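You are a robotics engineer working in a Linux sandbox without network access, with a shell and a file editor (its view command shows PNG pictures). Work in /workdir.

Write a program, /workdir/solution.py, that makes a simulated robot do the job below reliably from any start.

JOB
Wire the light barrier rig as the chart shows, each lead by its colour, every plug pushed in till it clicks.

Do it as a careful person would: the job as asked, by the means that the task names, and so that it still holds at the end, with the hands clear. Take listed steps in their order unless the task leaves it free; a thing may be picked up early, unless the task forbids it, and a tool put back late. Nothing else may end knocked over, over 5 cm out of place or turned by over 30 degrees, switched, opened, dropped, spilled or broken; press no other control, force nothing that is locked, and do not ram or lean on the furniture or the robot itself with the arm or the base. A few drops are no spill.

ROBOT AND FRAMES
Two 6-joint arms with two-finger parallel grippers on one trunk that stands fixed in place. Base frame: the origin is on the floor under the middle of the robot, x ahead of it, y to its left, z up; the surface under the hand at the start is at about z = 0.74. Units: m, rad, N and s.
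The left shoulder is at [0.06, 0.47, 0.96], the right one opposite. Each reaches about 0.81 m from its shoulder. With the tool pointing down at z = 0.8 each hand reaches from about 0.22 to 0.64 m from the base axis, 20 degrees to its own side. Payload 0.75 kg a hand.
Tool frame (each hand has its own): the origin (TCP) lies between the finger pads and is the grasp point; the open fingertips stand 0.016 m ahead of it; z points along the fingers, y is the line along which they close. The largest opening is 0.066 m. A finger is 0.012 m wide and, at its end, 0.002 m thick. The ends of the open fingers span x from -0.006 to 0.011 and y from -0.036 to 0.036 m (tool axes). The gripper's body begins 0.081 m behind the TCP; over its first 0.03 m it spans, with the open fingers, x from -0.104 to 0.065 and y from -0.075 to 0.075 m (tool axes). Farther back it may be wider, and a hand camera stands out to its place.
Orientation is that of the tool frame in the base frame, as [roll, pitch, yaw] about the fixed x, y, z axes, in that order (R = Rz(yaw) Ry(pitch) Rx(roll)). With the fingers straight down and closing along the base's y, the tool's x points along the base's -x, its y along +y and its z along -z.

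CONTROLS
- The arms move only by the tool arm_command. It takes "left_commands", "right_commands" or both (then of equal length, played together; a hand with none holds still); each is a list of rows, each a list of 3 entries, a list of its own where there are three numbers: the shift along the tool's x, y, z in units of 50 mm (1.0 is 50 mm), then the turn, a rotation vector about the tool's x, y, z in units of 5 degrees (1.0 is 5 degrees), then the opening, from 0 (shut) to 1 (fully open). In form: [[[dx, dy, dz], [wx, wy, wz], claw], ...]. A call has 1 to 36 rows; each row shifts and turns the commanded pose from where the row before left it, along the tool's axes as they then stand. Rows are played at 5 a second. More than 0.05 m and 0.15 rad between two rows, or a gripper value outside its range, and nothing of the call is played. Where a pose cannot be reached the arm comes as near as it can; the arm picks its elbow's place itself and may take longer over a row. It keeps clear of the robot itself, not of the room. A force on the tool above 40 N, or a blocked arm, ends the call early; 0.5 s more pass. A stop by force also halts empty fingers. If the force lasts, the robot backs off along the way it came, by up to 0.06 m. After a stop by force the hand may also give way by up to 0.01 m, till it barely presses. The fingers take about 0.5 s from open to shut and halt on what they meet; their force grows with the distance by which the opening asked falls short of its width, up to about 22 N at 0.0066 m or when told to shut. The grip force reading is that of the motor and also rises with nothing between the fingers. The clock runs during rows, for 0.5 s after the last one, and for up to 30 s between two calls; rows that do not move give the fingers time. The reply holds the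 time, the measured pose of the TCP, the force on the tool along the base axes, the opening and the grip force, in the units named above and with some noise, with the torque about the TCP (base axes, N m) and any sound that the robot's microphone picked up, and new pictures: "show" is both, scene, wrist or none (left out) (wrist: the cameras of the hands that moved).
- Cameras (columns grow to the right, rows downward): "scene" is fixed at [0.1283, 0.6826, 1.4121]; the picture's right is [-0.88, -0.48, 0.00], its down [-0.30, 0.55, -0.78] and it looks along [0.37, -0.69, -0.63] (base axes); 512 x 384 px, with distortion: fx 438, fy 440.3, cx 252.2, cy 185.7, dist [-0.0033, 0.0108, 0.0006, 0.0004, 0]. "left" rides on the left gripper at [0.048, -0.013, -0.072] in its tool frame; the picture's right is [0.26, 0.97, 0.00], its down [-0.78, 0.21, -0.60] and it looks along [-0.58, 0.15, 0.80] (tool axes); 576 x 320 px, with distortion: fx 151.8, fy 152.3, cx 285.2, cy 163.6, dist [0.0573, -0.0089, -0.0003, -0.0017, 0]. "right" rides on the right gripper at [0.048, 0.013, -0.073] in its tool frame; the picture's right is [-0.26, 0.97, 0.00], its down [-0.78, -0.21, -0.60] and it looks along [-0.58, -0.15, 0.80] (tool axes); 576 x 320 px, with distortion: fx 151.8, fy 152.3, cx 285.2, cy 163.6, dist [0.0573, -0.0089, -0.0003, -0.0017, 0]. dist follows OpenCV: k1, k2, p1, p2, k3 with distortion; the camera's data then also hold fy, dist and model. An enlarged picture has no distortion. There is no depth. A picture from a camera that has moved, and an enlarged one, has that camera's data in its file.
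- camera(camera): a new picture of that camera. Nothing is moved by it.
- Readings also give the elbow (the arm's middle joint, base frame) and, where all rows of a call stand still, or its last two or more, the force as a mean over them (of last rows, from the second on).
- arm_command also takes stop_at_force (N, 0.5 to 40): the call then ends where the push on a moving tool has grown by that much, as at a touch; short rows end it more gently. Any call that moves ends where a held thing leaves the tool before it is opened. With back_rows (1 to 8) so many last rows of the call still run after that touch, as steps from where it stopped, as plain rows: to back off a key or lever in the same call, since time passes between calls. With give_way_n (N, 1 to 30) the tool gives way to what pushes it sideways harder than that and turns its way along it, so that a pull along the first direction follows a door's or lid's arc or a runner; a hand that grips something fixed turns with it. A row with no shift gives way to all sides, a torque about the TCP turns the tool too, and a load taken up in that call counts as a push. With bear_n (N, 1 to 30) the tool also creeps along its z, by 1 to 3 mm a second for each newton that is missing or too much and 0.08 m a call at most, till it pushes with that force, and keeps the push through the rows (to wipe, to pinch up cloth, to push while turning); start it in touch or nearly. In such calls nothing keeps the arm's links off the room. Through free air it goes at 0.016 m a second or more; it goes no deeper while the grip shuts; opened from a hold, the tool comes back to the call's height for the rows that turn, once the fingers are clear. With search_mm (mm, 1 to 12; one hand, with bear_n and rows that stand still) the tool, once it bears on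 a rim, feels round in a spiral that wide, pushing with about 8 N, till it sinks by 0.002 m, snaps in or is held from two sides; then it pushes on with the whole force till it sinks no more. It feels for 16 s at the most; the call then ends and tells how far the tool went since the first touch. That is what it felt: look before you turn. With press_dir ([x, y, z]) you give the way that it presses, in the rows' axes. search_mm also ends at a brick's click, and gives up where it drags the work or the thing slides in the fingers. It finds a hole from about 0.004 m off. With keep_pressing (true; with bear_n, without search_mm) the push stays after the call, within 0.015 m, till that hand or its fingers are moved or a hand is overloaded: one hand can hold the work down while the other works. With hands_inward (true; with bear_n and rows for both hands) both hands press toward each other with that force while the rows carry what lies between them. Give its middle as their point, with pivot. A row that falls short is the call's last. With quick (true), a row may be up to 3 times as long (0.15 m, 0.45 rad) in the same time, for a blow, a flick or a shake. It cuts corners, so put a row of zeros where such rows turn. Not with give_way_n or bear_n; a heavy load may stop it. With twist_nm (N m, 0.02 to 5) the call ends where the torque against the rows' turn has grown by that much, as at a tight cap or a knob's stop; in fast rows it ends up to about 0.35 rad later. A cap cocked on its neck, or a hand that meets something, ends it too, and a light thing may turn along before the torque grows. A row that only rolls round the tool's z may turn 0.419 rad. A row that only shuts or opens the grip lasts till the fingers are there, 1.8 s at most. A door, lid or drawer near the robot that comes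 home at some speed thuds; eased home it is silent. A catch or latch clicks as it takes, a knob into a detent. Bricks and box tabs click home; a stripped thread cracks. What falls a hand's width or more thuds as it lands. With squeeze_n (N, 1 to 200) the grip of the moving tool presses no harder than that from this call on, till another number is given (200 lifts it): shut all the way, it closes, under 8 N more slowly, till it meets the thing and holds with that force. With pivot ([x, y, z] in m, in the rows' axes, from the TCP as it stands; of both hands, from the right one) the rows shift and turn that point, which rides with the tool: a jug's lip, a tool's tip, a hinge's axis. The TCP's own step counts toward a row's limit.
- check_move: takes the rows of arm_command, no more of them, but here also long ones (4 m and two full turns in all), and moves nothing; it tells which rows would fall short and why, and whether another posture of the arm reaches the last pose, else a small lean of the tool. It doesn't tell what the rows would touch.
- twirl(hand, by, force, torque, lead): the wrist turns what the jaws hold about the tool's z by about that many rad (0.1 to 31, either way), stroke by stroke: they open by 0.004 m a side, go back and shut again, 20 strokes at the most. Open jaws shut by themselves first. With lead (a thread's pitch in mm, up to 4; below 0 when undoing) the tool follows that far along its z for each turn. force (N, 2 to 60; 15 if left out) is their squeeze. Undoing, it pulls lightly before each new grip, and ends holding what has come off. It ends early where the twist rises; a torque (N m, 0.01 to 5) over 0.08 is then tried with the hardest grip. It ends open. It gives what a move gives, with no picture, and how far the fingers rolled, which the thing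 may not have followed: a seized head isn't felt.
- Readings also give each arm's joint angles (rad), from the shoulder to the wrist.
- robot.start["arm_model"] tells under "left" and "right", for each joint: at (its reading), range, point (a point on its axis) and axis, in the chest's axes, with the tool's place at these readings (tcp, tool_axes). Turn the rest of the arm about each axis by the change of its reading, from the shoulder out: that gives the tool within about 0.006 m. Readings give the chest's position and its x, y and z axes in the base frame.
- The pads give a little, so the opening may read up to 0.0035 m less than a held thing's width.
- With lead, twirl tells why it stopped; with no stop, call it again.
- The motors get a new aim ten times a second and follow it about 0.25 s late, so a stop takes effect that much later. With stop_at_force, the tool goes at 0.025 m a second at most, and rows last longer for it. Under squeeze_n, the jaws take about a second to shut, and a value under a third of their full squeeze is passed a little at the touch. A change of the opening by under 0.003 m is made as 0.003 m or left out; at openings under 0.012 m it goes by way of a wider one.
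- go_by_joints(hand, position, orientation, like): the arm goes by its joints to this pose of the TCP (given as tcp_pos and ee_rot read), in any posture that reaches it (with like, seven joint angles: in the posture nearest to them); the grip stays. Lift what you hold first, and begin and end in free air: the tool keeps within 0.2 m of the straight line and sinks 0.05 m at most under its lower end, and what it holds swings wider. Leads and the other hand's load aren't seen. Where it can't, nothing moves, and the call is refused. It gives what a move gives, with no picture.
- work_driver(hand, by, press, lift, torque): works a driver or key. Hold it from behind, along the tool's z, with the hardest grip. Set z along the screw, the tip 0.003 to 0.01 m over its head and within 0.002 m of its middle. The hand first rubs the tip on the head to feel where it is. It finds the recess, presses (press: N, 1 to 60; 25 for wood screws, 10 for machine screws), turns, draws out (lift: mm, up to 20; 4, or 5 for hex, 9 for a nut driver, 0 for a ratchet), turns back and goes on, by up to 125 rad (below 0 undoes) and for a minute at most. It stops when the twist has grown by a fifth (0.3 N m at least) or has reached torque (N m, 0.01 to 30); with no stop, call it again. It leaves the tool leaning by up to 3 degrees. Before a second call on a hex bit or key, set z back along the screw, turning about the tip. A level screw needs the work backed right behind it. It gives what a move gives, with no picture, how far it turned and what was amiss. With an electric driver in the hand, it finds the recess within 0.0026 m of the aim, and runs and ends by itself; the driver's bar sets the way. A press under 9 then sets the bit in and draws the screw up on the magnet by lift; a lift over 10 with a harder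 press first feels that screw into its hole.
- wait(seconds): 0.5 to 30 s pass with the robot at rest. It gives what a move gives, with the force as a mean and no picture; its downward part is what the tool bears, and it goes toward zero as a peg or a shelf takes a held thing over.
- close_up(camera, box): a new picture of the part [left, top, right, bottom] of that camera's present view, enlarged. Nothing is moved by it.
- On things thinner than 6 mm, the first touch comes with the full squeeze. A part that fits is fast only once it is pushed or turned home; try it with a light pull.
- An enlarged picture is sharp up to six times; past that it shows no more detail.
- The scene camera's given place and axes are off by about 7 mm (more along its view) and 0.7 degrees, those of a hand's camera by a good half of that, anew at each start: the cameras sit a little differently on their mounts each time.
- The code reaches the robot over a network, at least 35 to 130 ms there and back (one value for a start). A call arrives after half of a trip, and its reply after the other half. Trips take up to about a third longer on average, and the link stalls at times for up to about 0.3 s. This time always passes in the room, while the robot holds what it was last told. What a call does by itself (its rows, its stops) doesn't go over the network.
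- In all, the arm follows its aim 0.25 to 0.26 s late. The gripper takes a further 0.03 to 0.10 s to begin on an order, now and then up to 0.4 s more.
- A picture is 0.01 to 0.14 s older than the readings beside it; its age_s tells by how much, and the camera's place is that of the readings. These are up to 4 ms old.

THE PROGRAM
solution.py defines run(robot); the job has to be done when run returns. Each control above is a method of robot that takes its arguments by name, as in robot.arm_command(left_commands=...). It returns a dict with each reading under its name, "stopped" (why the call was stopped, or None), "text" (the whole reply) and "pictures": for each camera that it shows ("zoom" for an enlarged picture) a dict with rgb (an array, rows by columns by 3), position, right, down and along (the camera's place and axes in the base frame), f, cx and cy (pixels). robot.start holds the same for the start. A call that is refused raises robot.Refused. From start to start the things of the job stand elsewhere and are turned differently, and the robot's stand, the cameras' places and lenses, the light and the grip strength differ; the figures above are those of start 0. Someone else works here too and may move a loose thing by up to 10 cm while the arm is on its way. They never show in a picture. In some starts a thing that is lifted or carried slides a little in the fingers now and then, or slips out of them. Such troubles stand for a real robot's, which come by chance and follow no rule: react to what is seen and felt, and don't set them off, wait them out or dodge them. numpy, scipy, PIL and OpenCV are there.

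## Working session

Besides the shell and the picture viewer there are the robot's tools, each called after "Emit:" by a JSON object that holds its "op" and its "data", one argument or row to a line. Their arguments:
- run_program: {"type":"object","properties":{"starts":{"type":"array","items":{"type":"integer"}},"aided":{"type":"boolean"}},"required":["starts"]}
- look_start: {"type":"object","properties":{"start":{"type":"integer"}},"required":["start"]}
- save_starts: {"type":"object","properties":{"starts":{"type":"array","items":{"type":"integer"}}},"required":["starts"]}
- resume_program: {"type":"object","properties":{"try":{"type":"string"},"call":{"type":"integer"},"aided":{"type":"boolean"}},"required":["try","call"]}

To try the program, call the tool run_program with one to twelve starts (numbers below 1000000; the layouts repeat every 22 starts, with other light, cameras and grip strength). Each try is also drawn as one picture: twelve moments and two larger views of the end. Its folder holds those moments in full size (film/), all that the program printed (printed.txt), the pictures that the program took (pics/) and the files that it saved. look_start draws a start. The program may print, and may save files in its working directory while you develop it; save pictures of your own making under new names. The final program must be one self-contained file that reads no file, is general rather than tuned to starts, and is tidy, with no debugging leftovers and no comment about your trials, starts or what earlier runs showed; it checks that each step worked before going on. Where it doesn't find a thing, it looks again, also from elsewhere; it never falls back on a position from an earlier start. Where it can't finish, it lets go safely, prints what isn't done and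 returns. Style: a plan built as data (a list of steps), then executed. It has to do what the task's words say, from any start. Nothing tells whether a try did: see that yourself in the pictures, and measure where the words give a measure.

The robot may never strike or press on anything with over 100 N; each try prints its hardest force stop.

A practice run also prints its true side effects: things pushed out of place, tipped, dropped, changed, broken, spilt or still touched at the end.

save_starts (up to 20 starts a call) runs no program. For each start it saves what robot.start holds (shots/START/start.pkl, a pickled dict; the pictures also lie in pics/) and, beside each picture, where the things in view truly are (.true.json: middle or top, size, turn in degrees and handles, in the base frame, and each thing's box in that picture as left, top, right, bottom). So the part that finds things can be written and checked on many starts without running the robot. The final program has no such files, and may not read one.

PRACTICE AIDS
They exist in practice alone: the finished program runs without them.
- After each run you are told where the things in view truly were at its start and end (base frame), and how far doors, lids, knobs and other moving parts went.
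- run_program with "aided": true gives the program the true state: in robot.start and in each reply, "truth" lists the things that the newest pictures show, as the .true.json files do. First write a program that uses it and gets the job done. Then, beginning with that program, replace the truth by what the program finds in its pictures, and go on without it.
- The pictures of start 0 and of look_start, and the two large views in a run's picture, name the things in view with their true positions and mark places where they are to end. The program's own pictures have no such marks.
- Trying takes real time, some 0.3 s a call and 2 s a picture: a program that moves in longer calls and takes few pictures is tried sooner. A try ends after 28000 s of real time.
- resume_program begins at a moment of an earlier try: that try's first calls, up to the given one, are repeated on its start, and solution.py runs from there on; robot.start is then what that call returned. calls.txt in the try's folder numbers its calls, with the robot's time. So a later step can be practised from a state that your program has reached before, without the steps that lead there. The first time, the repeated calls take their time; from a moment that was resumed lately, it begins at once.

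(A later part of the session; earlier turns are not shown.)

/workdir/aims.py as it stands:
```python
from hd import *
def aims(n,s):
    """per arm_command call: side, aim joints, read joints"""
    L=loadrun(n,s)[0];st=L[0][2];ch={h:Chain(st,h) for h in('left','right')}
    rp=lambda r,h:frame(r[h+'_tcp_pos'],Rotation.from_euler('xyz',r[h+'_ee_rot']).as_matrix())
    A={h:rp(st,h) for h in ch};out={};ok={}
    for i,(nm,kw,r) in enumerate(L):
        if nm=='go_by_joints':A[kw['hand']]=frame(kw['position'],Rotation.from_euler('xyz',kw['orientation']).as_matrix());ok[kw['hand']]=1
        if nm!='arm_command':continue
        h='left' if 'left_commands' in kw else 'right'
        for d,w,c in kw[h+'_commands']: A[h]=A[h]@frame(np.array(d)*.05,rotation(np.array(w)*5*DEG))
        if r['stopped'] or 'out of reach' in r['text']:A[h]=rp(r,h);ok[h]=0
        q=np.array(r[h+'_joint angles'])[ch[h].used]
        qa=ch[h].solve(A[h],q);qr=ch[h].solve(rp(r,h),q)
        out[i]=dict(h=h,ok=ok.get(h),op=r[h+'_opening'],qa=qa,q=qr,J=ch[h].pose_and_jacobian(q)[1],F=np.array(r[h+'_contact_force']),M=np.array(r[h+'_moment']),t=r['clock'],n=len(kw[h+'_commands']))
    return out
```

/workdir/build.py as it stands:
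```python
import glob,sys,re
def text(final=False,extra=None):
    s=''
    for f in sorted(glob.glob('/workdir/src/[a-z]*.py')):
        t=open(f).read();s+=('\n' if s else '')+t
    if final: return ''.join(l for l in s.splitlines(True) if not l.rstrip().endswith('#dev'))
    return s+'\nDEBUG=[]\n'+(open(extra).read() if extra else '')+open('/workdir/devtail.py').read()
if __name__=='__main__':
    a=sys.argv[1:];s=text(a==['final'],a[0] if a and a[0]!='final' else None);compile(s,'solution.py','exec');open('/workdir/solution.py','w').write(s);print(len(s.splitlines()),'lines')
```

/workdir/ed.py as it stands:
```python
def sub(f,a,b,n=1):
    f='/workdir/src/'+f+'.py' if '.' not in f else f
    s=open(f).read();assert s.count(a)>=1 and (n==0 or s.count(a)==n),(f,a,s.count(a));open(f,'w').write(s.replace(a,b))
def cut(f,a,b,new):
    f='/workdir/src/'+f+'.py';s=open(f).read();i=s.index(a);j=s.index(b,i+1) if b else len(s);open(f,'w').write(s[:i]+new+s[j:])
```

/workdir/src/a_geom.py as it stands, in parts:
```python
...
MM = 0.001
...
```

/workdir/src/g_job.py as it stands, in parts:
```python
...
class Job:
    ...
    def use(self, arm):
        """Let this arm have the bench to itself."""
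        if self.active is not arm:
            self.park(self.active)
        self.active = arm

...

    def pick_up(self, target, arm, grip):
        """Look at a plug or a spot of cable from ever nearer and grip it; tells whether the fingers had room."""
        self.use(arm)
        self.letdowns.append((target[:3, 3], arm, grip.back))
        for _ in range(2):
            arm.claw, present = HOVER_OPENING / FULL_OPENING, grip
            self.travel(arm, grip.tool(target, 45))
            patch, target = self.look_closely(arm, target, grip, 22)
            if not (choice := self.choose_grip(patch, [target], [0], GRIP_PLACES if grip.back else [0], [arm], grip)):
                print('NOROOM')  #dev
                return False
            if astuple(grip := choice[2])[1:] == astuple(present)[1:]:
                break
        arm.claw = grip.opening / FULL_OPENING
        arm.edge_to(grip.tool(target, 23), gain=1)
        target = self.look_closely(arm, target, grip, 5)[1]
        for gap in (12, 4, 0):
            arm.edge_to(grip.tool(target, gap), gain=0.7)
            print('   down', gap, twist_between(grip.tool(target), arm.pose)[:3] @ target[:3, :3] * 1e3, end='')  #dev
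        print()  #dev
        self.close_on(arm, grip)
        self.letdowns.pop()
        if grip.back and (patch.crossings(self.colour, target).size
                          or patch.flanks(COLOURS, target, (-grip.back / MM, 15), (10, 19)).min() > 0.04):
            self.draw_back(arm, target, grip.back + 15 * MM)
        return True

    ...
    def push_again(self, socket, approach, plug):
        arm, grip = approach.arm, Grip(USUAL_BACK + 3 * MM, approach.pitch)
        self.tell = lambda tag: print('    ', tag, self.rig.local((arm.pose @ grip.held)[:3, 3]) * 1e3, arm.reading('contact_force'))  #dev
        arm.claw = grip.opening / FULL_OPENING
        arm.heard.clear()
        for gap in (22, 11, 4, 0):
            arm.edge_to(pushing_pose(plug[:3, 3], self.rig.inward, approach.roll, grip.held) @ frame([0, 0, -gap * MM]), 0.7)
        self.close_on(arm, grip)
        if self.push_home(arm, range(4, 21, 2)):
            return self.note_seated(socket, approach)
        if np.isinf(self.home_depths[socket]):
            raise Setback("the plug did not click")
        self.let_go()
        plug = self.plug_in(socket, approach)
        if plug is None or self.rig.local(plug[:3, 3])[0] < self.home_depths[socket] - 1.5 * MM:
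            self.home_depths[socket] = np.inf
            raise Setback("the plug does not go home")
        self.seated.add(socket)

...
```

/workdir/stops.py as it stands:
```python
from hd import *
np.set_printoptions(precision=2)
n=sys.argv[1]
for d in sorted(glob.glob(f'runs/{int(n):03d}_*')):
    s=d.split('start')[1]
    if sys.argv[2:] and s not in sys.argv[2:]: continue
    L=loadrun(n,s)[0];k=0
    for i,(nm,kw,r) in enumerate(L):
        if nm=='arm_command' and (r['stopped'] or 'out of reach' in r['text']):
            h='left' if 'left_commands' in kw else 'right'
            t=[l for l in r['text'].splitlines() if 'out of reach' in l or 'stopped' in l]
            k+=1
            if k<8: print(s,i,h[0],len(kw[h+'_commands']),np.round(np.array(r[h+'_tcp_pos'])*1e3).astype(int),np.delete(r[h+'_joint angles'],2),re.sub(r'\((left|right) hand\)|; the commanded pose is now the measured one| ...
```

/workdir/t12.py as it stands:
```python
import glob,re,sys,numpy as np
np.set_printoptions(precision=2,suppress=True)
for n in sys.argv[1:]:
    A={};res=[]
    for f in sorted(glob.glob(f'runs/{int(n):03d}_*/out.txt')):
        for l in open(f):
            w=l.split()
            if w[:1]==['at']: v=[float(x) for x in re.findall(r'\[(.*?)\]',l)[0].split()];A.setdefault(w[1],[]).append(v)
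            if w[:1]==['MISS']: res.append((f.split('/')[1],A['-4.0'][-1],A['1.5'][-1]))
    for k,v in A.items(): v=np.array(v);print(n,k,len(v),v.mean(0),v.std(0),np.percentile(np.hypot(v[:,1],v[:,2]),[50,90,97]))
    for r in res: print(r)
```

```bash
cd /workdir && python - <<'E'
from ed import *
sub('g_job','''    def pick_up(self, target, arm, grip):
        """Look at a plug or a spot of cable from ever nearer and grip it; tells whether the fingers had room."""
        self.use(arm)
        self.letdowns.append((target[:3, 3], arm, grip.back))
''','''    def pick_up(self, target, arm, grip):
        """Take a plug or a spot of cable, and note the place if that fails; tells whether the fingers had room."""
        self.use(arm)
        try:
            return self.home_in(target, arm, grip)
        finally:
            if not self.grip:
                self.letdowns.append((target[:3, 3], arm, grip.back))

    def home_in(self, target, arm, grip):
        """Look at the target from ever nearer and grip it, if the fingers have room."""
''')
sub('g_job','''        self.letdowns.pop()
''','')
sub('g_job','self.home_depths[socket] - 1.5 * MM','self.home_depths[socket] - 2.5 * MM')
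E
python build.py
```

```text
1609 lines
```

Emit:
{"op": "run_program", "data": {
  "starts": [63,64,65,66,69,71,72,73,74,76,80,81]
}}

```text
start 63: the program ran to its end; ended at 623 s after 537 calls; force stops 0; side effects: none; picture: runs/031_start63/film.png
truly, at the start (base frame, m): yellow lead middle [0.239, 0.301, 0.743]; yellow plug middle [0.212, 0.143, 0.747], turned 171.0 degrees; yellow plug middle [0.259, 0.142, 0.747], turned 9.0 degrees; orange lead middle [0.27, -0.149, 0.743]; orange plug middle [0.275, 0.012, 0.747], turned 144.0 degrees; orange plug middle [0.314, -0.011, 0.747], turned -27.0 degrees; black lead middle [0.434, 0.369, 0.743]; black plug middle [0.394, 0.214, 0.747], turned 162.0 degrees; black plug middle [0.44, 0.209, 0.747], turned 166.0 degrees; purple lead middle [0.225, -0.27, 0.743]; purple plug middle [0.233, -0.11, 0.747], turned 14.0 degrees; wiring chart middle [0.685, 0.093, 0.873], turned -97.0 degrees
truly, at the end (base frame, m): yellow lead middle [0.307, 0.179, 0.756]; yellow plug middle [0.445, 0.034, 0.776], turned -95.0 degrees; yellow plug middle [0.445, 0.325, 0.776], turned 87.0 degrees; orange lead middle [0.294, 0.121, 0.755]; orange plug middle [0.445, 0.206, 0.777], turned -115.0 degrees; orange plug middle [0.445, 0.082, 0.776], turned 24.0 degrees; black lead middle [0.291, -0.127, 0.754]; black plug middle [0.445, -0.185, 0.776], turned 91.0 degrees; black plug middle [0.445, -0.062, 0.776], turned -82.0 degrees; purple lead middle [0.392, -0.216, 0.77]; purple plug middle [0.445, -0.015, 0.776], turned -86.0 degrees; purple plug middle [0.445, -0.305, 0.776], turned 95.0 degrees

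start 64: the program ran to its end; ended at 1073 s after 935 calls; force stops 3, the hardest at 50 N; side effects: none; picture: runs/031_start64/film.png
truly, at the start (base frame, m): yellow lead middle [0.335, 0.34, 0.743]; yellow plug middle [0.246, 0.207, 0.747], turned 147.0 degrees; yellow plug middle [0.288, 0.188, 0.747], turned -15.0 degrees; orange lead middle [0.336, -0.233, 0.744]; orange plug middle [0.373, -0.084, 0.747], turned 157.0 degrees; orange plug middle [0.418, -0.089, 0.747], turned 151.0 degrees; black lead middle [0.454, 0.267, 0.744]; black plug middle [0.38, 0.14, 0.747], turned 143.0 degrees; black plug middle [0.419, 0.112, 0.747], turned -34.0 degrees; purple lead middle [0.263, -0.249, 0.744]; purple plug middle [0.245, -0.09, 0.747], turned 1.0 degrees; purple plug middle [0.291, -0.092, 0.747], turned -2.0 degrees; wiring chart middle [0.713, 0.196, 0.873], turned -93.0 degrees
truly, at the end (base frame, m): yellow lead middle [0.358, 0.229, 0.754]; yellow plug middle [0.495, 0.084, 0.775], turned 113.0 degrees; yellow plug middle [0.495, 0.375, 0.777], turned 67.0 degrees; orange lead middle [0.383, 0.116, 0.768]; orange plug middle [0.495, 0.253, 0.776], turned -88.0 degrees; orange plug middle [0.495, 0.132, 0.776], turned 83.0 degrees; black lead middle [0.352, -0.089, 0.754]; black plug middle [0.495, -0.135, 0.775], turned -102.0 degrees; black plug middle [0.495, -0.012, 0.776], turned -121.0 degrees; purple lead middle [0.394, -0.062, 0.767]; purple plug middle [0.495, -0.255, 0.775], turned -90.0 degrees; purple plug middle [0.337, 0.0, 0.747], turned 71.0 degrees

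start 65: the program ran to its end; ended at 793 s after 678 calls; force stops 0; side effects: none; picture: runs/031_start65/film.png
truly, at the start (base frame, m): yellow lead middle [0.244, 0.31, 0.743]; yellow plug middle [0.211, 0.154, 0.747], turned 168.0 degrees; yellow plug middle [0.257, 0.151, 0.747], turned 6.0 degrees; orange lead middle [0.469, -0.106, 0.765]; orange plug middle [0.361, 0.003, 0.747], turned -151.0 degrees; orange plug middle [0.398, 0.029, 0.747], turned 37.0 degrees; black lead middle [0.406, 0.343, 0.743]; black plug middle [0.347, 0.2, 0.747], turned 143.0 degrees; black plug middle [0.389, 0.182, 0.747], turned 154.0 degrees; purple lead middle [0.292, -0.306, 0.743]; purple plug middle [0.283, -0.147, 0.747], turned 167.0 degrees; purple plug middle [0.328, -0.151, 0.747], turned 3.0 degrees; wiring chart middle [0.656, 0.068, 0.873], turned -91.0 degrees
truly, at the end (base frame, m): yellow lead middle [0.367, 0.237, 0.761]; yellow plug middle [0.445, 0.085, 0.775], turned -100.0 degrees; yellow plug middle [0.445, 0.375, 0.776], turned 92.0 degrees; orange lead middle [0.382, 0.205, 0.761]; orange plug middle [0.445, 0.256, 0.776], turned -91.0 degrees; orange plug middle [0.445, 0.132, 0.775], turned 89.0 degrees; black lead middle [0.29, -0.084, 0.759]; black plug middle [0.444, -0.135, 0.777], turned 87.0 degrees; black plug middle [0.445, -0.011, 0.775], turned -144.0 degrees; purple lead middle [0.307, -0.096, 0.756]; purple plug middle [0.445, 0.036, 0.777], turned 92.0 degrees; purple plug middle [0.445, -0.254, 0.776], turned 104.0 degrees

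start 66: the program ran to its end; ended at 660 s after 596 calls; force stops 0; side effects: none; picture: runs/031_start66/film.png
truly, at the start (base frame, m): yellow lead middle [0.324, 0.308, 0.743]; yellow plug middle [0.316, 0.149, 0.747], turned 178.0 degrees; yellow plug middle [0.362, 0.153, 0.747], turned 16.0 degrees; orange lead middle [0.36, -0.143, 0.748]; orange plug middle [0.373, 0.012, 0.747], turned 164.0 degrees; orange plug middle [0.418, 0.004, 0.747], turned -7.0 degrees; black lead middle [0.468, 0.329, 0.743]; black plug middle [0.477, 0.169, 0.747], turned 180.0 degrees; black plug middle [0.522, 0.179, 0.747], turned -176.0 degrees; purple lead middle [0.415, -0.232, 0.743]; purple plug middle [0.32, -0.104, 0.747], turned -158.0 degrees; purple plug middle [0.36, -0.082, 0.747], turned 36.0 degrees
truly, at the end (base frame, m): yellow lead middle [0.407, 0.178, 0.753]; yellow plug middle [0.544, 0.034, 0.775], turned 99.0 degrees; yellow plug middle [0.545, 0.325, 0.775], turned 99.0 degrees; orange lead middle [0.394, 0.162, 0.757]; orange plug middle [0.545, 0.205, 0.775], turned -87.0 degrees; orange plug middle [0.545, 0.082, 0.776], turned 92.0 degrees; black lead middle [0.39, -0.118, 0.755]; black plug middle [0.545, -0.185, 0.776], turned -94.0 degrees; black plug middle [0.545, -0.062, 0.776], turned 123.0 degrees; purple lead middle [0.409, -0.159, 0.753]; purple plug middle [0.545, -0.014, 0.776], turned 88.0 degrees; purple plug middle [0.545, -0.305, 0.776], turned 86.0 degrees

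start 69: the program ran to its end; ended at 1066 s after 1016 calls; force stops 0; side effects: none; picture: runs/031_start69/film.png
truly, at the start (base frame, m): yellow lead middle [0.274, 0.339, 0.743]; yellow plug middle [0.211, 0.192, 0.747], turned 157.0 degrees; yellow plug middle [0.256, 0.18, 0.747], turned -5.0 degrees; orange lead middle [0.41, -0.189, 0.743]; orange plug middle [0.32, -0.064, 0.747], turned -150.0 degrees; orange plug middle [0.357, -0.038, 0.747], turned 38.0 degrees; black lead middle [0.428, 0.305, 0.743]; black plug middle [0.359, 0.166, 0.747], turned 139.0 degrees; black plug middle [0.399, 0.145, 0.747], turned 150.0 degrees; purple lead middle [0.28, -0.297, 0.743]; purple plug middle [0.195, -0.162, 0.747], turned -164.0 degrees; purple plug middle [0.237, -0.143, 0.747], turned 32.0 degrees; wiring chart middle [0.668, -0.07, 0.873], turned -90.0 degrees
truly, at the end (base frame, m): yellow lead middle [0.346, 0.187, 0.759]; yellow plug middle [0.445, 0.034, 0.775], turned -98.0 degrees; yellow plug middle [0.445, 0.325, 0.776], turned 83.0 degrees; orange lead middle [0.294, 0.149, 0.757]; orange plug middle [0.445, 0.205, 0.776], turned -90.0 degrees; orange plug middle [0.445, 0.083, 0.777], turned 94.0 degrees; black lead middle [0.291, -0.132, 0.755]; black plug middle [0.445, -0.185, 0.776], turned 129.0 degrees; black plug middle [0.445, -0.062, 0.776], turned 99.0 degrees; purple lead middle [0.345, -0.165, 0.754]; purple plug middle [0.445, -0.014, 0.776], turned -38.0 degrees; purple plug middle [0.445, -0.305, 0.777], turned -107.0 degrees

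start 71: the program ran to its end; ended at 826 s after 785 calls; force stops 2, the hardest at 40 N; side effects: none; picture: runs/031_start71/film.png
truly, at the start (base frame, m): yellow lead middle [0.296, 0.335, 0.744]; yellow plug middle [0.324, 0.178, 0.747], turned -167.0 degrees; yellow plug middle [0.368, 0.192, 0.747], turned 140.0 degrees; orange lead middle [0.402, -0.197, 0.743]; orange plug middle [0.446, -0.043, 0.747], turned 146.0 degrees; orange plug middle [0.487, -0.062, 0.747], turned 143.0 degrees; black lead middle [0.353, 0.224, 0.743]; black plug middle [0.377, 0.065, 0.747], turned 180.0 degrees; black plug middle [0.421, 0.079, 0.747], turned -174.0 degrees; purple lead middle [0.367, -0.316, 0.744]; purple plug middle [0.318, -0.163, 0.747], turned 150.0 degrees; purple plug middle [0.365, -0.157, 0.747], turned 13.0 degrees
truly, at the end (base frame, m): yellow lead middle [0.427, 0.18, 0.762]; yellow plug middle [0.545, 0.034, 0.776], turned -88.0 degrees; yellow plug middle [0.544, 0.325, 0.776], turned -89.0 degrees; orange lead middle [0.459, 0.086, 0.766]; orange plug middle [0.545, 0.205, 0.776], turned 118.0 degrees; orange plug middle [0.545, 0.082, 0.776], turned -91.0 degrees; black lead middle [0.406, -0.073, 0.756]; black plug middle [0.545, -0.185, 0.775], turned -93.0 degrees; black plug middle [0.545, -0.062, 0.775], turned -97.0 degrees; purple lead middle [0.408, -0.157, 0.752]; purple plug middle [0.545, -0.014, 0.775], turned 85.0 degrees; purple plug middle [0.545, -0.305, 0.776], turned 61.0 degrees

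start 72: the program ran to its end; ended at 587 s after 542 calls; force stops 0; side effects: none; picture: runs/031_start72/film.png
truly, at the start (base frame, m): yellow lead middle [0.358, 0.191, 0.743]; yellow plug middle [0.3, 0.043, 0.747], turned 163.0 degrees; yellow plug middle [0.344, 0.031, 0.747], turned 0.0 degrees; orange lead middle [0.357, -0.286, 0.744]; orange plug middle [0.442, -0.151, 0.747], turned -32.0 degrees; orange plug middle [0.469, -0.175, 0.747], turned 6.0 degrees; black lead middle [0.399, 0.26, 0.744]; black plug middle [0.421, 0.1, 0.747], turned 10.0 degrees; black plug middle [0.449, 0.112, 0.747], turned 12.0 degrees; purple lead middle [0.33, -0.235, 0.745]; purple plug middle [0.299, -0.077, 0.747], turned -179.0 degrees; purple plug middle [0.345, -0.077, 0.747], turned 142.0 degrees
truly, at the end (base frame, m): yellow lead middle [0.447, 0.189, 0.758]; yellow plug middle [0.545, 0.034, 0.775], turned 98.0 degrees; yellow plug middle [0.545, 0.325, 0.776], turned -90.0 degrees; orange lead middle [0.391, 0.141, 0.755]; orange plug middle [0.545, 0.205, 0.776], turned -90.0 degrees; orange plug middle [0.545, 0.082, 0.776], turned 86.0 degrees; black lead middle [0.39, -0.118, 0.759]; black plug middle [0.545, -0.185, 0.776], turned -91.0 degrees; black plug middle [0.546, -0.062, 0.776], turned -91.0 degrees; purple lead middle [0.408, -0.159, 0.756]; purple plug middle [0.545, -0.014, 0.777], turned 95.0 degrees; purple plug middle [0.546, -0.305, 0.776], turned 70.0 degrees

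start 73: the program ran to its end; ended at 733 s after 672 calls; force stops 0; side effects: none; picture: runs/031_start73/film.png
truly, at the start (base frame, m): yellow lead middle [0.46, 0.162, 0.743]; yellow plug middle [0.362, 0.043, 0.747], turned 149.0 degrees; yellow plug middle [0.397, 0.011, 0.747], turned -27.0 degrees; orange lead middle [0.507, -0.243, 0.743]; orange plug middle [0.445, -0.101, 0.747], turned -160.0 degrees; orange plug middle [0.486, -0.082, 0.747], turned 28.0 degrees; black lead middle [0.526, 0.303, 0.744]; black plug middle [0.47, 0.155, 0.748], turned -16.0 degrees; black plug middle [0.515, 0.141, 0.747], turned 158.0 degrees; purple lead middle [0.294, -0.255, 0.743]; purple plug middle [0.333, -0.1, 0.747], turned 151.0 degrees; purple plug middle [0.375, -0.117, 0.747], turned -16.0 degrees
truly, at the end (base frame, m): yellow lead middle [0.436, 0.18, 0.756]; yellow plug middle [0.545, 0.034, 0.775], turned 89.0 degrees; yellow plug middle [0.545, 0.325, 0.777], turned 39.0 degrees; orange lead middle [0.391, 0.143, 0.755]; orange plug middle [0.544, 0.204, 0.776], turned 92.0 degrees; orange plug middle [0.545, 0.082, 0.776], turned -90.0 degrees; black lead middle [0.396, -0.111, 0.765]; black plug middle [0.544, -0.183, 0.776], turned 83.0 degrees; black plug middle [0.545, -0.062, 0.776], turned 91.0 degrees; purple lead middle [0.408, -0.158, 0.754]; purple plug middle [0.545, -0.014, 0.776], turned 91.0 degrees; purple plug middle [0.544, -0.305, 0.776], turned 93.0 degrees

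start 74: the program ran to its end; ended at 683 s after 636 calls; force stops 1, the hardest at 40 N; side effects: none; picture: runs/031_start74/film.png
truly, at the start (base frame, m): yellow lead middle [0.277, 0.315, 0.743]; yellow plug middle [0.276, 0.155, 0.747], turned -179.0 degrees; yellow plug middle [0.322, 0.162, 0.747], turned 29.0 degrees; orange lead middle [0.444, -0.22, 0.743]; orange plug middle [0.427, -0.061, 0.747], turned 173.0 degrees; orange plug middle [0.473, -0.063, 0.747], turned 9.0 degrees; black lead middle [0.411, 0.415, 0.743]; black plug middle [0.481, 0.271, 0.747], turned -157.0 degrees; black plug middle [0.519, 0.297, 0.747], turned -154.0 degrees; purple lead middle [0.387, -0.079, 0.743]; purple plug middle [0.42, 0.062, 0.747], turned 176.0 degrees; purple plug middle [0.465, 0.062, 0.747], turned 6.0 degrees
truly, at the end (base frame, m): yellow lead middle [0.407, 0.279, 0.755]; yellow plug middle [0.545, 0.134, 0.775], turned 117.0 degrees; yellow plug middle [0.544, 0.425, 0.777], turned 82.0 degrees; orange lead middle [0.396, 0.238, 0.76]; orange plug middle [0.545, 0.182, 0.776], turned 89.0 degrees; orange plug middle [0.545, 0.305, 0.776], turned -88.0 degrees; black lead middle [0.396, -0.021, 0.765]; black plug middle [0.545, -0.085, 0.776], turned 88.0 degrees; black plug middle [0.545, 0.038, 0.776], turned 89.0 degrees; purple lead middle [0.413, -0.049, 0.763]; purple plug middle [0.545, 0.086, 0.775], turned -78.0 degrees; purple plug middle [0.545, -0.205, 0.777], turned -113.0 degrees

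start 76: the program ran to its end; ended at 757 s after 658 calls; force stops 0; side effects: none; picture: runs/031_start76/film.png
truly, at the start (base frame, m): yellow lead middle [0.241, 0.261, 0.744]; yellow plug middle [0.219, 0.114, 0.747], turned 17.0 degrees; yellow plug middle [0.272, 0.094, 0.747], turned 6.0 degrees; orange lead middle [0.433, -0.325, 0.743]; orange plug middle [0.407, -0.167, 0.747], turned 174.0 degrees; orange plug middle [0.453, -0.166, 0.747], turned 9.0 degrees; black lead middle [0.262, 0.238, 0.748]; black plug middle [0.315, 0.097, 0.747], turned -163.0 degrees; black plug middle [0.353, 0.102, 0.747], turned -146.0 degrees; purple lead middle [0.291, -0.253, 0.743]; purple plug middle [0.244, -0.1, 0.747], turned -179.0 degrees; purple plug middle [0.289, -0.093, 0.747], turned 17.0 degrees; wiring chart middle [0.688, -0.087, 0.873], turned -86.0 degrees
truly, at the end (base frame, m): yellow lead middle [0.458, 0.219, 0.755]; yellow plug middle [0.495, 0.325, 0.776], turned -88.0 degrees; yellow plug middle [0.495, 0.034, 0.775], turned 93.0 degrees; orange lead middle [0.342, 0.15, 0.753]; orange plug middle [0.495, 0.205, 0.776], turned -88.0 degrees; orange plug middle [0.495, 0.082, 0.776], turned 85.0 degrees; black lead middle [0.348, -0.119, 0.76]; black plug middle [0.496, -0.185, 0.776], turned -88.0 degrees; black plug middle [0.495, -0.062, 0.776], turned -84.0 degrees; purple lead middle [0.366, -0.16, 0.762]; purple plug middle [0.494, -0.014, 0.776], turned -102.0 degrees; purple plug middle [0.494, -0.305, 0.777], turned 105.0 degrees

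start 80: the program ran to its end; ended at 816 s after 728 calls; force stops 0; side effects: none; picture: runs/031_start80/film.png
truly, at the start (base frame, m): yellow lead middle [0.24, 0.297, 0.743]; yellow plug middle [0.215, 0.139, 0.747], turned 171.0 degrees; yellow plug middle [0.262, 0.139, 0.747], turned 9.0 degrees; orange lead middle [0.252, -0.252, 0.745]; orange plug middle [0.309, -0.112, 0.748], turned 159.0 degrees; orange plug middle [0.349, -0.119, 0.747], turned -1.0 degrees; black lead middle [0.434, 0.271, 0.743]; black plug middle [0.392, 0.122, 0.747], turned 149.0 degrees; black plug middle [0.435, 0.109, 0.747], turned 160.0 degrees; purple lead middle [0.239, -0.177, 0.745]; purple plug middle [0.218, -0.019, 0.747], turned 179.0 degrees; purple plug middle [0.262, -0.019, 0.747], turned 175.0 degrees; wiring chart middle [0.671, 0.047, 0.873], turned -85.0 degrees
truly, at the end (base frame, m): yellow lead middle [0.307, 0.179, 0.754]; yellow plug middle [0.445, 0.034, 0.776], turned -91.0 degrees; yellow plug middle [0.444, 0.325, 0.776], turned 80.0 degrees; orange lead middle [0.309, 0.155, 0.759]; orange plug middle [0.445, 0.082, 0.776], turned -92.0 degrees; orange plug middle [0.445, 0.205, 0.777], turned 93.0 degrees; black lead middle [0.292, -0.138, 0.755]; black plug middle [0.445, -0.185, 0.776], turned -90.0 degrees; black plug middle [0.445, -0.062, 0.776], turned 93.0 degrees; purple lead middle [0.351, -0.168, 0.754]; purple plug middle [0.445, -0.014, 0.776], turned 88.0 degrees; purple plug middle [0.445, -0.305, 0.776], turned 92.0 degrees

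start 81: the program ran to its end; ended at 594 s after 541 calls; force stops 0; side effects: none; picture: runs/031_start81/film.png
truly, at the start (base frame, m): yellow lead middle [0.278, 0.322, 0.743]; yellow plug middle [0.317, 0.167, 0.747], turned -158.0 degrees; yellow plug middle [0.36, 0.185, 0.747], turned -158.0 degrees; orange lead middle [0.503, -0.305, 0.743]; orange plug middle [0.454, -0.153, 0.747], turned -178.0 degrees; orange plug middle [0.499, -0.146, 0.747], turned 17.0 degrees; black lead middle [0.435, 0.31, 0.743]; black plug middle [0.463, 0.152, 0.747], turned -173.0 degrees; black plug middle [0.507, 0.167, 0.747], turned -170.0 degrees; purple lead middle [0.279, -0.322, 0.743]; purple plug middle [0.317, -0.167, 0.747], turned -22.0 degrees; purple plug middle [0.36, -0.185, 0.747], turned -21.0 degrees
truly, at the end (base frame, m): yellow lead middle [0.407, 0.179, 0.754]; yellow plug middle [0.545, 0.034, 0.776], turned 94.0 degrees; yellow plug middle [0.544, 0.325, 0.776], turned 92.0 degrees; orange lead middle [0.512, 0.136, 0.756]; orange plug middle [0.545, 0.205, 0.775], turned 92.0 degrees; orange plug middle [0.545, 0.082, 0.775], turned -91.0 degrees; black lead middle [0.39, -0.113, 0.756]; black plug middle [0.545, -0.184, 0.776], turned -96.0 degrees; black plug middle [0.545, -0.062, 0.776], turned -91.0 degrees; purple lead middle [0.406, -0.154, 0.755]; purple plug middle [0.545, -0.014, 0.776], turned 85.0 degrees; purple plug middle [0.544, -0.304, 0.776], turned 120.0 degrees
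```

```bash
cd /workdir; cp -r src old/src_031; python brief.py 31; python stops.py 31; python t12.py 31
```

```text
== 031_start63  m87 SIDES [1, -1, 1, -1]
4p r: m96 R78/0/35/0 lay(380,-75,25) m119 R31 <snap>
7p r: m157 R40/20/8/0 <snap>
6b r: m196 L31 lay(365,-120,-50) m220 R31 <snap>
5b r: m259 L37/20/-8/0 DRAW52 lay(380,-75,0) m284 R28 <snap>
3y l: m322 L16/0/-26/0 lay(380,60,-25) m346 L31 <snap>
0y l: m387 L78/0/0/0 DRAW93 lay(410,75,-25) m411 L31 <snap> 1o+
2o l: m488 L40 DRAW55 <snap> SEATED 8 END [537 t=623] real 983 cpu 68
== 031_start64  m89 SIDES [1, -1, 1, -1]
4p l: m98 R16/20/17/0 lay(395,75,50) m121 L28 <snap>
7p r: m160 TUG 70 0.00 R0/0/0/0 PULL [ 303 -160] [ 402 -260] 0.08 DRAW45 m183 R31 DRAW46 <snap>
6b r: m224 L31 lay(440,-60,-25) m249 R31 <snap> 5b+
3y l: m326 TUG 67 0.00 L0/0/-17/0 PULL [284 280] [444 294] 0.05 DRAW75 m349 L72/0/0/0 lay(395,135,-25) m372 L78/0/0/0 lay(395,90,-25) m395 L28 <snap> 0y+
1o l: m476 R72/0/0/0 DRAW87 lay(395,75,50) <40N> ![487] lay(365,90,50) 1o+
2o l: m547 R28 lay(395,0,-25) m571 L25 <snap> HANGS 4 <40N> ![629] <40N> HANGS 4 JAM EMPTY 7
7p r: m674 m684 TUG 43 0.22 NOROOM !fingers_have_no_room_c[686]
7p r: m695 m705 TUG 43 0.22 L0/0/8/0 PULL [326 112] [401 164] 0.38 DRAW75 m732 m742 TUG 21 0.39 <pop> !lead_not_where_seen[747]
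7p r: m756 L72/0/0/0 c0.06 lay(380,-15,25) m779 R31 <snap> EMPTY 4
4p l: m838 !lead_not_where_seen[841]
4p l: m850 !lead_not_where_seen[852]
4p l: m861 !lead_not_where_seen[864]
4p l: m873 TUG 68 0.00 L0/30/0/0 PULL [223  75] [308  39] 0.02 DRAW75 m897 L34/20/-8/0 DRAW49 !does_not_sit_right_in_[908] lay(380,0,0) EMPTY 4 Not done: no plug is home in port 3 SEATED 7 END [935 t=1073] real 1646 cpu 114
== 031_start65  m86 SIDES [1, -1, 1, -1]
4p l: m95 R31/0/0/0 lay(335,60,50) m118 L31 <snap>
7p r: m158 R31 DRAW46 <snap>
6b r: m202 L31 lay(380,-75,-25) m227 R31 <snap> 5b+
3y l: m304 L31/20/-26/0 lay(380,75,-25) m328 L31 <snap>
0y l: m368 L40 c0.05 <snap>
1o l: m406 TUG 18 0.00 R0/0/0/0 PULL [400 -55] [298  42] 0.03 DRAW15 m429 m439 NOROOM TUG 44 0.00 R0/0/0/0 PULL [404 -46] [259 -37] 0.10 DRAW60 m464 TUG 50 0.00 R0/0/0/0 PULL [404 -34] [281  42] 0.03 DRAW75 m486 L31/20/-8/0 !does_not_sit_right_in_[499] lay(335,165,0)
1o l: m514 L31 DRAW46 <snap>
2o l: m556 R31/0/0/0 lay(320,30,-50) m580 TUG 70 0.00 L0/0/-26/0 PULL [243  -5] [286 162] 0.05 DRAW15 m605 TUG 70 0.00 L0/0/0/0 PULL [319  35] [262  99] 0.03 DRAW60 m627 L37/20/8/0 <snap> SEATED 8 END [678 t=793] real 1329 cpu 84
== 031_start66  m89 SIDES [1, -1, 1, -1]
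4p r: m98 R72/0/0/0 DRAW87 lay(470,-120,50) m122 R72/0/0/0 c0.09 DRAW87 lay(485,-180,50) m146 R31 <snap>
7p r: m183 R25 c0.08 <snap>
6b r: m222 L31 lay(395,-60,-50) <LOST> ![232]
6b r: m246 L31 lay(410,-30,-25) m269 R31 <snap>
5b r: m308 L31 lay(380,15,25) m332 R40 c0.06 <snap> 3y+
0y l: m410 !lead_not_where_seen[412] 0y+
1o l: m460 R34/20/8/0 lay(425,15,-25) m484 L31 <snap>
2o l: m523 R16 lay(425,30,0) m547 L37 <snap> SEATED 8 END [596 t=660] real 1031 cpu 77
== 031_start69  m91 SIDES [1, -1, 1, -1]
4p r: m100 R34/20/26/0 lay(350,30,25) m123 R28 <snap>
7p r: m161 R16 lay(380,45,25) m184 R40 !fingers_did_not_close_[192]
7p r: m204 R72/20/8/0 lay(365,75,25) m227 R31/20/-8/0 <snap>
6b r: m266 L31 lay(365,0,-25) m290 R34/20/8/0 <snap> 5b+
3y l: m369 L84/0/-26/0 lay(380,120,-25) m393 L31 <snap>
0y l: m433 L25 DRAW40 <snap>
1o l: m473 m483 TUG 1 0.00 !no_hand_get_orange_lea[483]
1o l: m492 m502 TUG 1 0.00 !no_hand_get_orange_lea[502]
1o l: m511 m521 TUG 1 0.00 !no_hand_get_orange_lea[521]
1o l: m530 m540 TUG 1 0.00 !no_hand_get_orange_lea[540]
2o l: m549 m559 TUG 1 0.00 !no_hand_get_orange_lea[559]
2o l: m568 m578 TUG 1 0.00 !no_hand_get_orange_lea[578]
2o l: m587 m597 TUG 1 0.00 !no_hand_get_orange_lea[597]
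2o l: m606 m616 TUG 1 0.00 !no_hand_get_orange_lea[616] EMPTY 1 EMPTY 2
1o l: m644 m654 TUG 1 0.00 !no_hand_get_orange_lea[654]
1o l: m663 m673 TUG 1 0.00 !no_hand_get_orange_lea[673]
1o l: m682 m692 TUG 1 0.00 !no_hand_get_orange_lea[692]
1o l: m701 m711 TUG 1 0.00 !no_hand_get_orange_lea[711]
2o l: m720 m730 TUG 1 0.00 !no_hand_get_orange_lea[730]
2o l: m739 m749 TUG 1 0.00 !no_hand_get_orange_lea[749]
2o l: m758 m768 TUG 1 0.00 !no_hand_get_orange_lea[768]
2o l: m777 m787 TUG 1 0.00 !no_hand_get_orange_lea[787] EMPTY 1 EMPTY 2
1o l: m816 m826 TUG 1 0.00 !no_hand_get_orange_lea[826]
1o l: m835 m845 TUG 70 0.00 R0/0/-17/0 PULL [ 427 -101] [295  45] 0.08 DRAW45 m867 m877 L40 c0.11 DRAW55 !does_not_sit_right_in_[888] lay(335,90,0) 1o+
2o l: m942 TUG 70 0.00 R0/0/0/0 PULL [300 -52] [282  57] 0.14 DRAW45 m965 L28/20/-8/0 <snap> SEATED 8 END [1016 t=1066] real 1567 cpu 166
== 031_start71  m88 SIDES [1, -1, 1, -1] 4p+
7p r: m134 R31 DRAW46 <snap>
6b r: m173 L31 lay(395,-60,-50) m197 R31 <snap>
5b r: m236 L31 lay(440,30,25) m260 R31 <snap>
3y l: m300 R72/0/0/0 c0.13 DRAW35 lay(410,30,0) m324 L72/0/0/0 lay(425,90,0) m348 L31 <snap>
0y l: m386 L28 <LOST> ![395] 0y+
1o l: m449 R72/0/0/0 DRAW87 lay(395,75,50) m474 m484 L31/20/-8/0 MISS MISS <snap>
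2o l: m541 TUG 70 0.00 R0/0/0/0 PULL [384 -32] [ 321 -102] 0.11 DRAW75 m564 R16 c0.22 lay(395,45,0) m587 L72/0/0/0 lay(410,90,-25) m611 L34 MISS MISS MISS <40N> ![669] <40N> HANGS 2 JAM !did_not_click[693] <pop> lay(365,30,0) EMPTY 2
2o l: m712 L72/0/0/0 DRAW35 lay(380,105,0) m736 L25 <snap> SEATED 8 END [785 t=826] real 1356 cpu 89
== 031_start72  m88 SIDES [1, -1, 1, -1] 4p+ 7p+
6b r: m174 L31 lay(395,-60,-50) m198 R31 <snap>
5b r: m238 L31 lay(365,-15,25) m262 R40 c0.06 <snap> 3y+
0y l: m341 R72/0/8/0 DRAW17 lay(410,0,-25) m366 L31 <snap>
1o l: m406 R22 lay(425,30,0) m430 L31 <snap>
2o l: m469 R16 lay(425,60,25) m493 L34 <snap> SEATED 8 END [542 t=587] real 910 cpu 68
== 031_start73  m87 SIDES [1, -1, 1, -1] 4p+
7p r: m135 R31 DRAW46 <snap>
6b r: m175 L72 DRAW87 lay(380,-75,-50) m200 R31 <snap>
5b r: m238 L31 lay(350,30,50) m262 R31 <snap> 3y+
0y l: m339 TUG 70 0.00 L0/0/-8/0 PULL [445  29] [303  82] 0.06 DRAW75 <pop> m361 L31 <LOST> ![370] 0y+
1o l: m425 R31 DRAW10 lay(425,75,25) m450 L28 <LOST> ![460] 1o+
2o l: m512 TUG 1 0.00 !no_hand_get_orange_lea[512]
2o l: m521 TUG 70 0.00 R0/0/0/0 PULL [395 -39] [ 341 -142] 0.13 DRAW75 m544 R31 lay(410,45,0) m567 L31 <snap> EMPTY 3 3y+ SEATED 8 END [672 t=733] real 1145 cpu 83
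== 031_start74  m89 SIDES [1, -1, 1, -1]
4p l: m98 L22/20/-8/0 lay(395,105,50) m122 L28 <snap>
7p r: m160 L34/20/-8/0 lay(395,-60,0) m183 R31 <snap>
6b r: m222 L31 lay(410,-45,-25) m246 R31 <40N> ![270] lay(470,0,0) EMPTY 6
6b r: m291 R31 !does_not_sit_right_in_[301] lay(395,-135,0) 6b+ 5b+ 3y+ 0y+
1o l: m473 R43/0/0/0 DRAW58 lay(350,60,50) <LOST> ![484]
1o l: m498 R72/0/0/0 DRAW52 lay(380,60,25) m522 L25 <LOST> ![532] 1o+ 2o+ SEATED 8 END [636 t=683] real 1107 cpu 78
== 031_start76  m87 SIDES [1, -1, 1, -1] 4p+
7p r: m134 m144 TUG 28 0.34 L0 PULL [231  -8] [404 120] 0.37 DRAW75 m166 m176 TUG 36 0.27 L0/20/8/0 PULL [223  59] [365 161] 0.29 DRAW75 m200 L72/20/-8/0 DRAW87 lay(395,-90,-50) m224 R31 <snap>
6b r: m264 L16/0/0/0 lay(365,-30,-25) m288 R31 <snap> 5b+
3y l: m365 L28 <LOST> ![377] 3y+
0y l: m429 TUG 70 0.00 R0/0/-26/0 PULL [233 -75] [ 249 -235] 0.06 DRAW4 m452 R72/-15/17/0 DRAW17 lay(365,75,0) m476 L31 <snap>
1o l: m519 R72/0/0/0 DRAW87 lay(395,75,50) m544 L31 <snap>
2o l: m584 R22 lay(395,45,0) m608 L25 <snap> SEATED 8 END [658 t=757] real 1226 cpu 85
== 031_start80  m91 SIDES [1, -1, 1, -1]
4p r: m100 R22/20/26/0 lay(380,-30,50) m123 R31 <snap> 7p+
6b r: m201 L31 lay(335,-60,-50) m225 R31 <snap>
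5b r: m265 TUG 70 0.00 R0/0/0/0 PULL [345 -42] [282 -17] 0.03 DRAW75 m287 R31 <snap>
3y l: m326 L16/20/-26/0 lay(380,60,-25) m350 L25 <snap>
0y l: m391 TUG 66 0.00 L0/0/0/0 PULL [371  61] [341 177] 0.03 DRAW75 m413 L31 <LOST> ![422] 0y+
1o l: m474 TUG 67 0.00 R0/0/26/0 PULL [ 222 -303] [ 391 -439] 0.21 DRAW75 m497 TUG 70 0.00 R0/0/0/0 PULL [ 275 -273] [ 360 -437] 0.16 DRAW30 m519 NOROOM TUG 68 0.00 R0/0/0/0 PULL [ 371 -327] [299 -57] 0.05 DRAW75 m543 TUG 70 0.00 R0/0/0/0 PULL [315 -98] [318 -17] 0.03 DRAW75 m565 R31 lay(365,15,-25) !does_not_come_to_lie_w[580] 1o+
2o l: m642 m652 NOROOM TUG 58 0.00 R0/0/-8/0 PULL [ 262 -124] [303  18] 0.05 DRAW15 m676 L31 DRAW46 <snap> SEATED 8 END [728 t=816] real 1362 cpu 94
== 031_start81  m88 SIDES [1, -1, 1, -1] 4p+
7p r: m135 R40 <snap>
6b r: m173 L34 lay(395,-60,-50) m197 R31 DRAW46 <snap>
5b r: m237 L31/20/-8/0 lay(395,15,25) m261 R31 MISS MISS <snap> 3y+ 0y+
1o l: m399 NOROOM TUG 30 0.00 R0/0/0/0 PULL [ 469 -218] [359 -17] 0.03 DRAW60 m424 L40 DRAW55 <snap>
2o l: m464 R22 lay(425,30,0) m488 L34 DRAW49 <snap> SEATED 8 END [541 t=594] real 900 cpu 67
64 487 r 22 [ 338 -201  956] [ 0.79  0.15  1.73 -0.04  1.28  0.09] stopped in row 8 : the force on the tool passed its limit at 50 N 
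64 629 l 1 [493  32 788] [ 0.89  1.    0.91 -0.35  1.02  1.  ] stopped in row 1 : the force on the tool passed its limit at 40 N 
64 631 l 4 [491  33 793] [ 0.89  0.96  0.97 -0.36  0.98  1.  ] stopped in row 3 : the force on the tool passed its limit at 40 N 
66 232 l 26 [468 224 921] [ 0.41  0.34  1.64  0.4   0.99 -1.19] stopped in row 6 : the held thing left the tool
71 395 l 25 [411 133 881] [ 0.91  0.66  1.23 -0.37  1.44  2.26] stopped in row 6 : the held thing left the tool
71 669 l 1 [540  70 789] [ 0.79  0.99  0.93 -0.38  0.96  0.88] stopped in row 1 : the force on the tool passed its limit at 40 N 
71 671 l 4 [538  71 794] [ 0.79  0.96  0.98 -0.39  0.91  0.87] stopped in row 3 : the force on the tool passed its limit at 40 N 
73 370 l 18 [410  85 880] [ 0.9   0.47  1.55 -0.25  0.82  0.55] stopped in row 6 : the held thing left the tool
73 460 l 27 [379  57 898] [ 1.06  0.8   0.93 -0.39  1.6   2.1 ] stopped in row 5 : the held thing left the tool
74 270 r 1 [541 -87 785] [ 0.72  0.98  0.93 -0.18  0.98  0.92] stopped in row 1 : the force on the tool passed its limit at 40 N 
74 484 r 24 [ 442 -126  884] [ 0.7   0.63  1.23  0.09  1.27 -0.8 ] stopped in row 4 : the held thing left the tool
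74 532 l 33 [343  71 903] [ 1.06  0.77  0.96 -0.27  1.72  2.51] stopped in row 6 : the held thing left the tool
76 377 l 24 [293  40 884] [ 1.21  0.61  1.3  -0.35  1.35  1.97] stopped in row 5 : the held thing left the tool
80 422 l 14 [376 225 885] [ 0.8   0.15  2.06 -0.44  0.72  1.08] stopped in row 7 : the held thing left the tool
31 -15.0 107 [-15.5   -0.07  -0.35] [0.96 1.22 0.97] [1.08 2.42 2.9 ]
31 -9.0 107 [-9.34  0.1  -0.1 ] [0.7  0.81 1.22] [0.85 1.8  3.49]
31 -4.0 107 [-4.12  0.01  0.13] [0.59 0.83 1.28] [0.86 1.6  3.69]
31 1.5 107 [ 0.91 -0.05 -0.23] [0.44 0.68 0.73] [0.6  1.32 2.43]
('031_start71', [-4.4, -1.1, 0.3], [0.5, -1.6, 0.9])
('031_start71', [-4.4, -0.1, 3.7], [0.3, 0.0, 1.8])
('031_start71', [-3.5, 0.4, -0.2], [0.5, -2.4, -0.4])
('031_start71', [-3.8, -2.8, 8.0], [0.4, -3.0, 4.2])
('031_start71', [-3.0, -0.5, 4.8], [0.4, -1.0, 2.6])
('031_start81', [-4.2, 1.6, -0.1], [0.2, 2.8, -1.1])
('031_start81', [-4.2, -0.3, 3.1], [-0.0, 1.7, 1.7])
```

```bash
cd /workdir && cat maps.py tr.py; python maps.py 3 1 31 64:476,547,674,695,732,838,873 69:473,483,845,877 73:512
```

```text
from hd import *
import os
if os.path.exists('v/a.png'):os.remove('v/a.png')
ims=[];lab=[]
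for a in sys.argv[4:]:
    s,r=a.split(':')
    for k in r.split(','):
        k=min((int(f.split('map')[1][:-4]) for f in glob.glob(rundir(sys.argv[3],s)+'/map*.jpg')),key=lambda c:abs(c-int(k)))
        im=cv2.imread(rundir(sys.argv[3],s)+'/map%03d.jpg'%int(k))[...,::-1]
        ims.append(np.ascontiguousarray(np.rot90(im)));lab.append(f'{s}:{k}')
vis.grid(ims,'v/a.png',int(sys.argv[1]),float(sys.argv[2]),lab)
from aims import *
np.set_printoptions(precision=0)
for a in sys.argv[2:]:
    s,r=a.split(':');lo,hi=map(int,r.split('-'));L=loadrun(sys.argv[1],s)[0];O=aims(sys.argv[1],s);ch={h:Chain(L[0][2],h) for h in('left','right')}
    for i in range(lo,hi+1):
        if i in O:
            o=O[i];h=o['h'];r=L[i][2]
            print(s,i,h[0],o['n'],re.sub(r'\.? +',' ','%s aim %s F %s'%(np.array(r[h+'_tcp_pos'])*1e3,None if o['qa'] is None else ch[h].pose(o['qa'])[:3,3]*1e3,o['F'])),'op %.1f'%(r[h+'_opening']*1e3),r.get('heard') or '',(r['stopped'] or '')[11:60])
```

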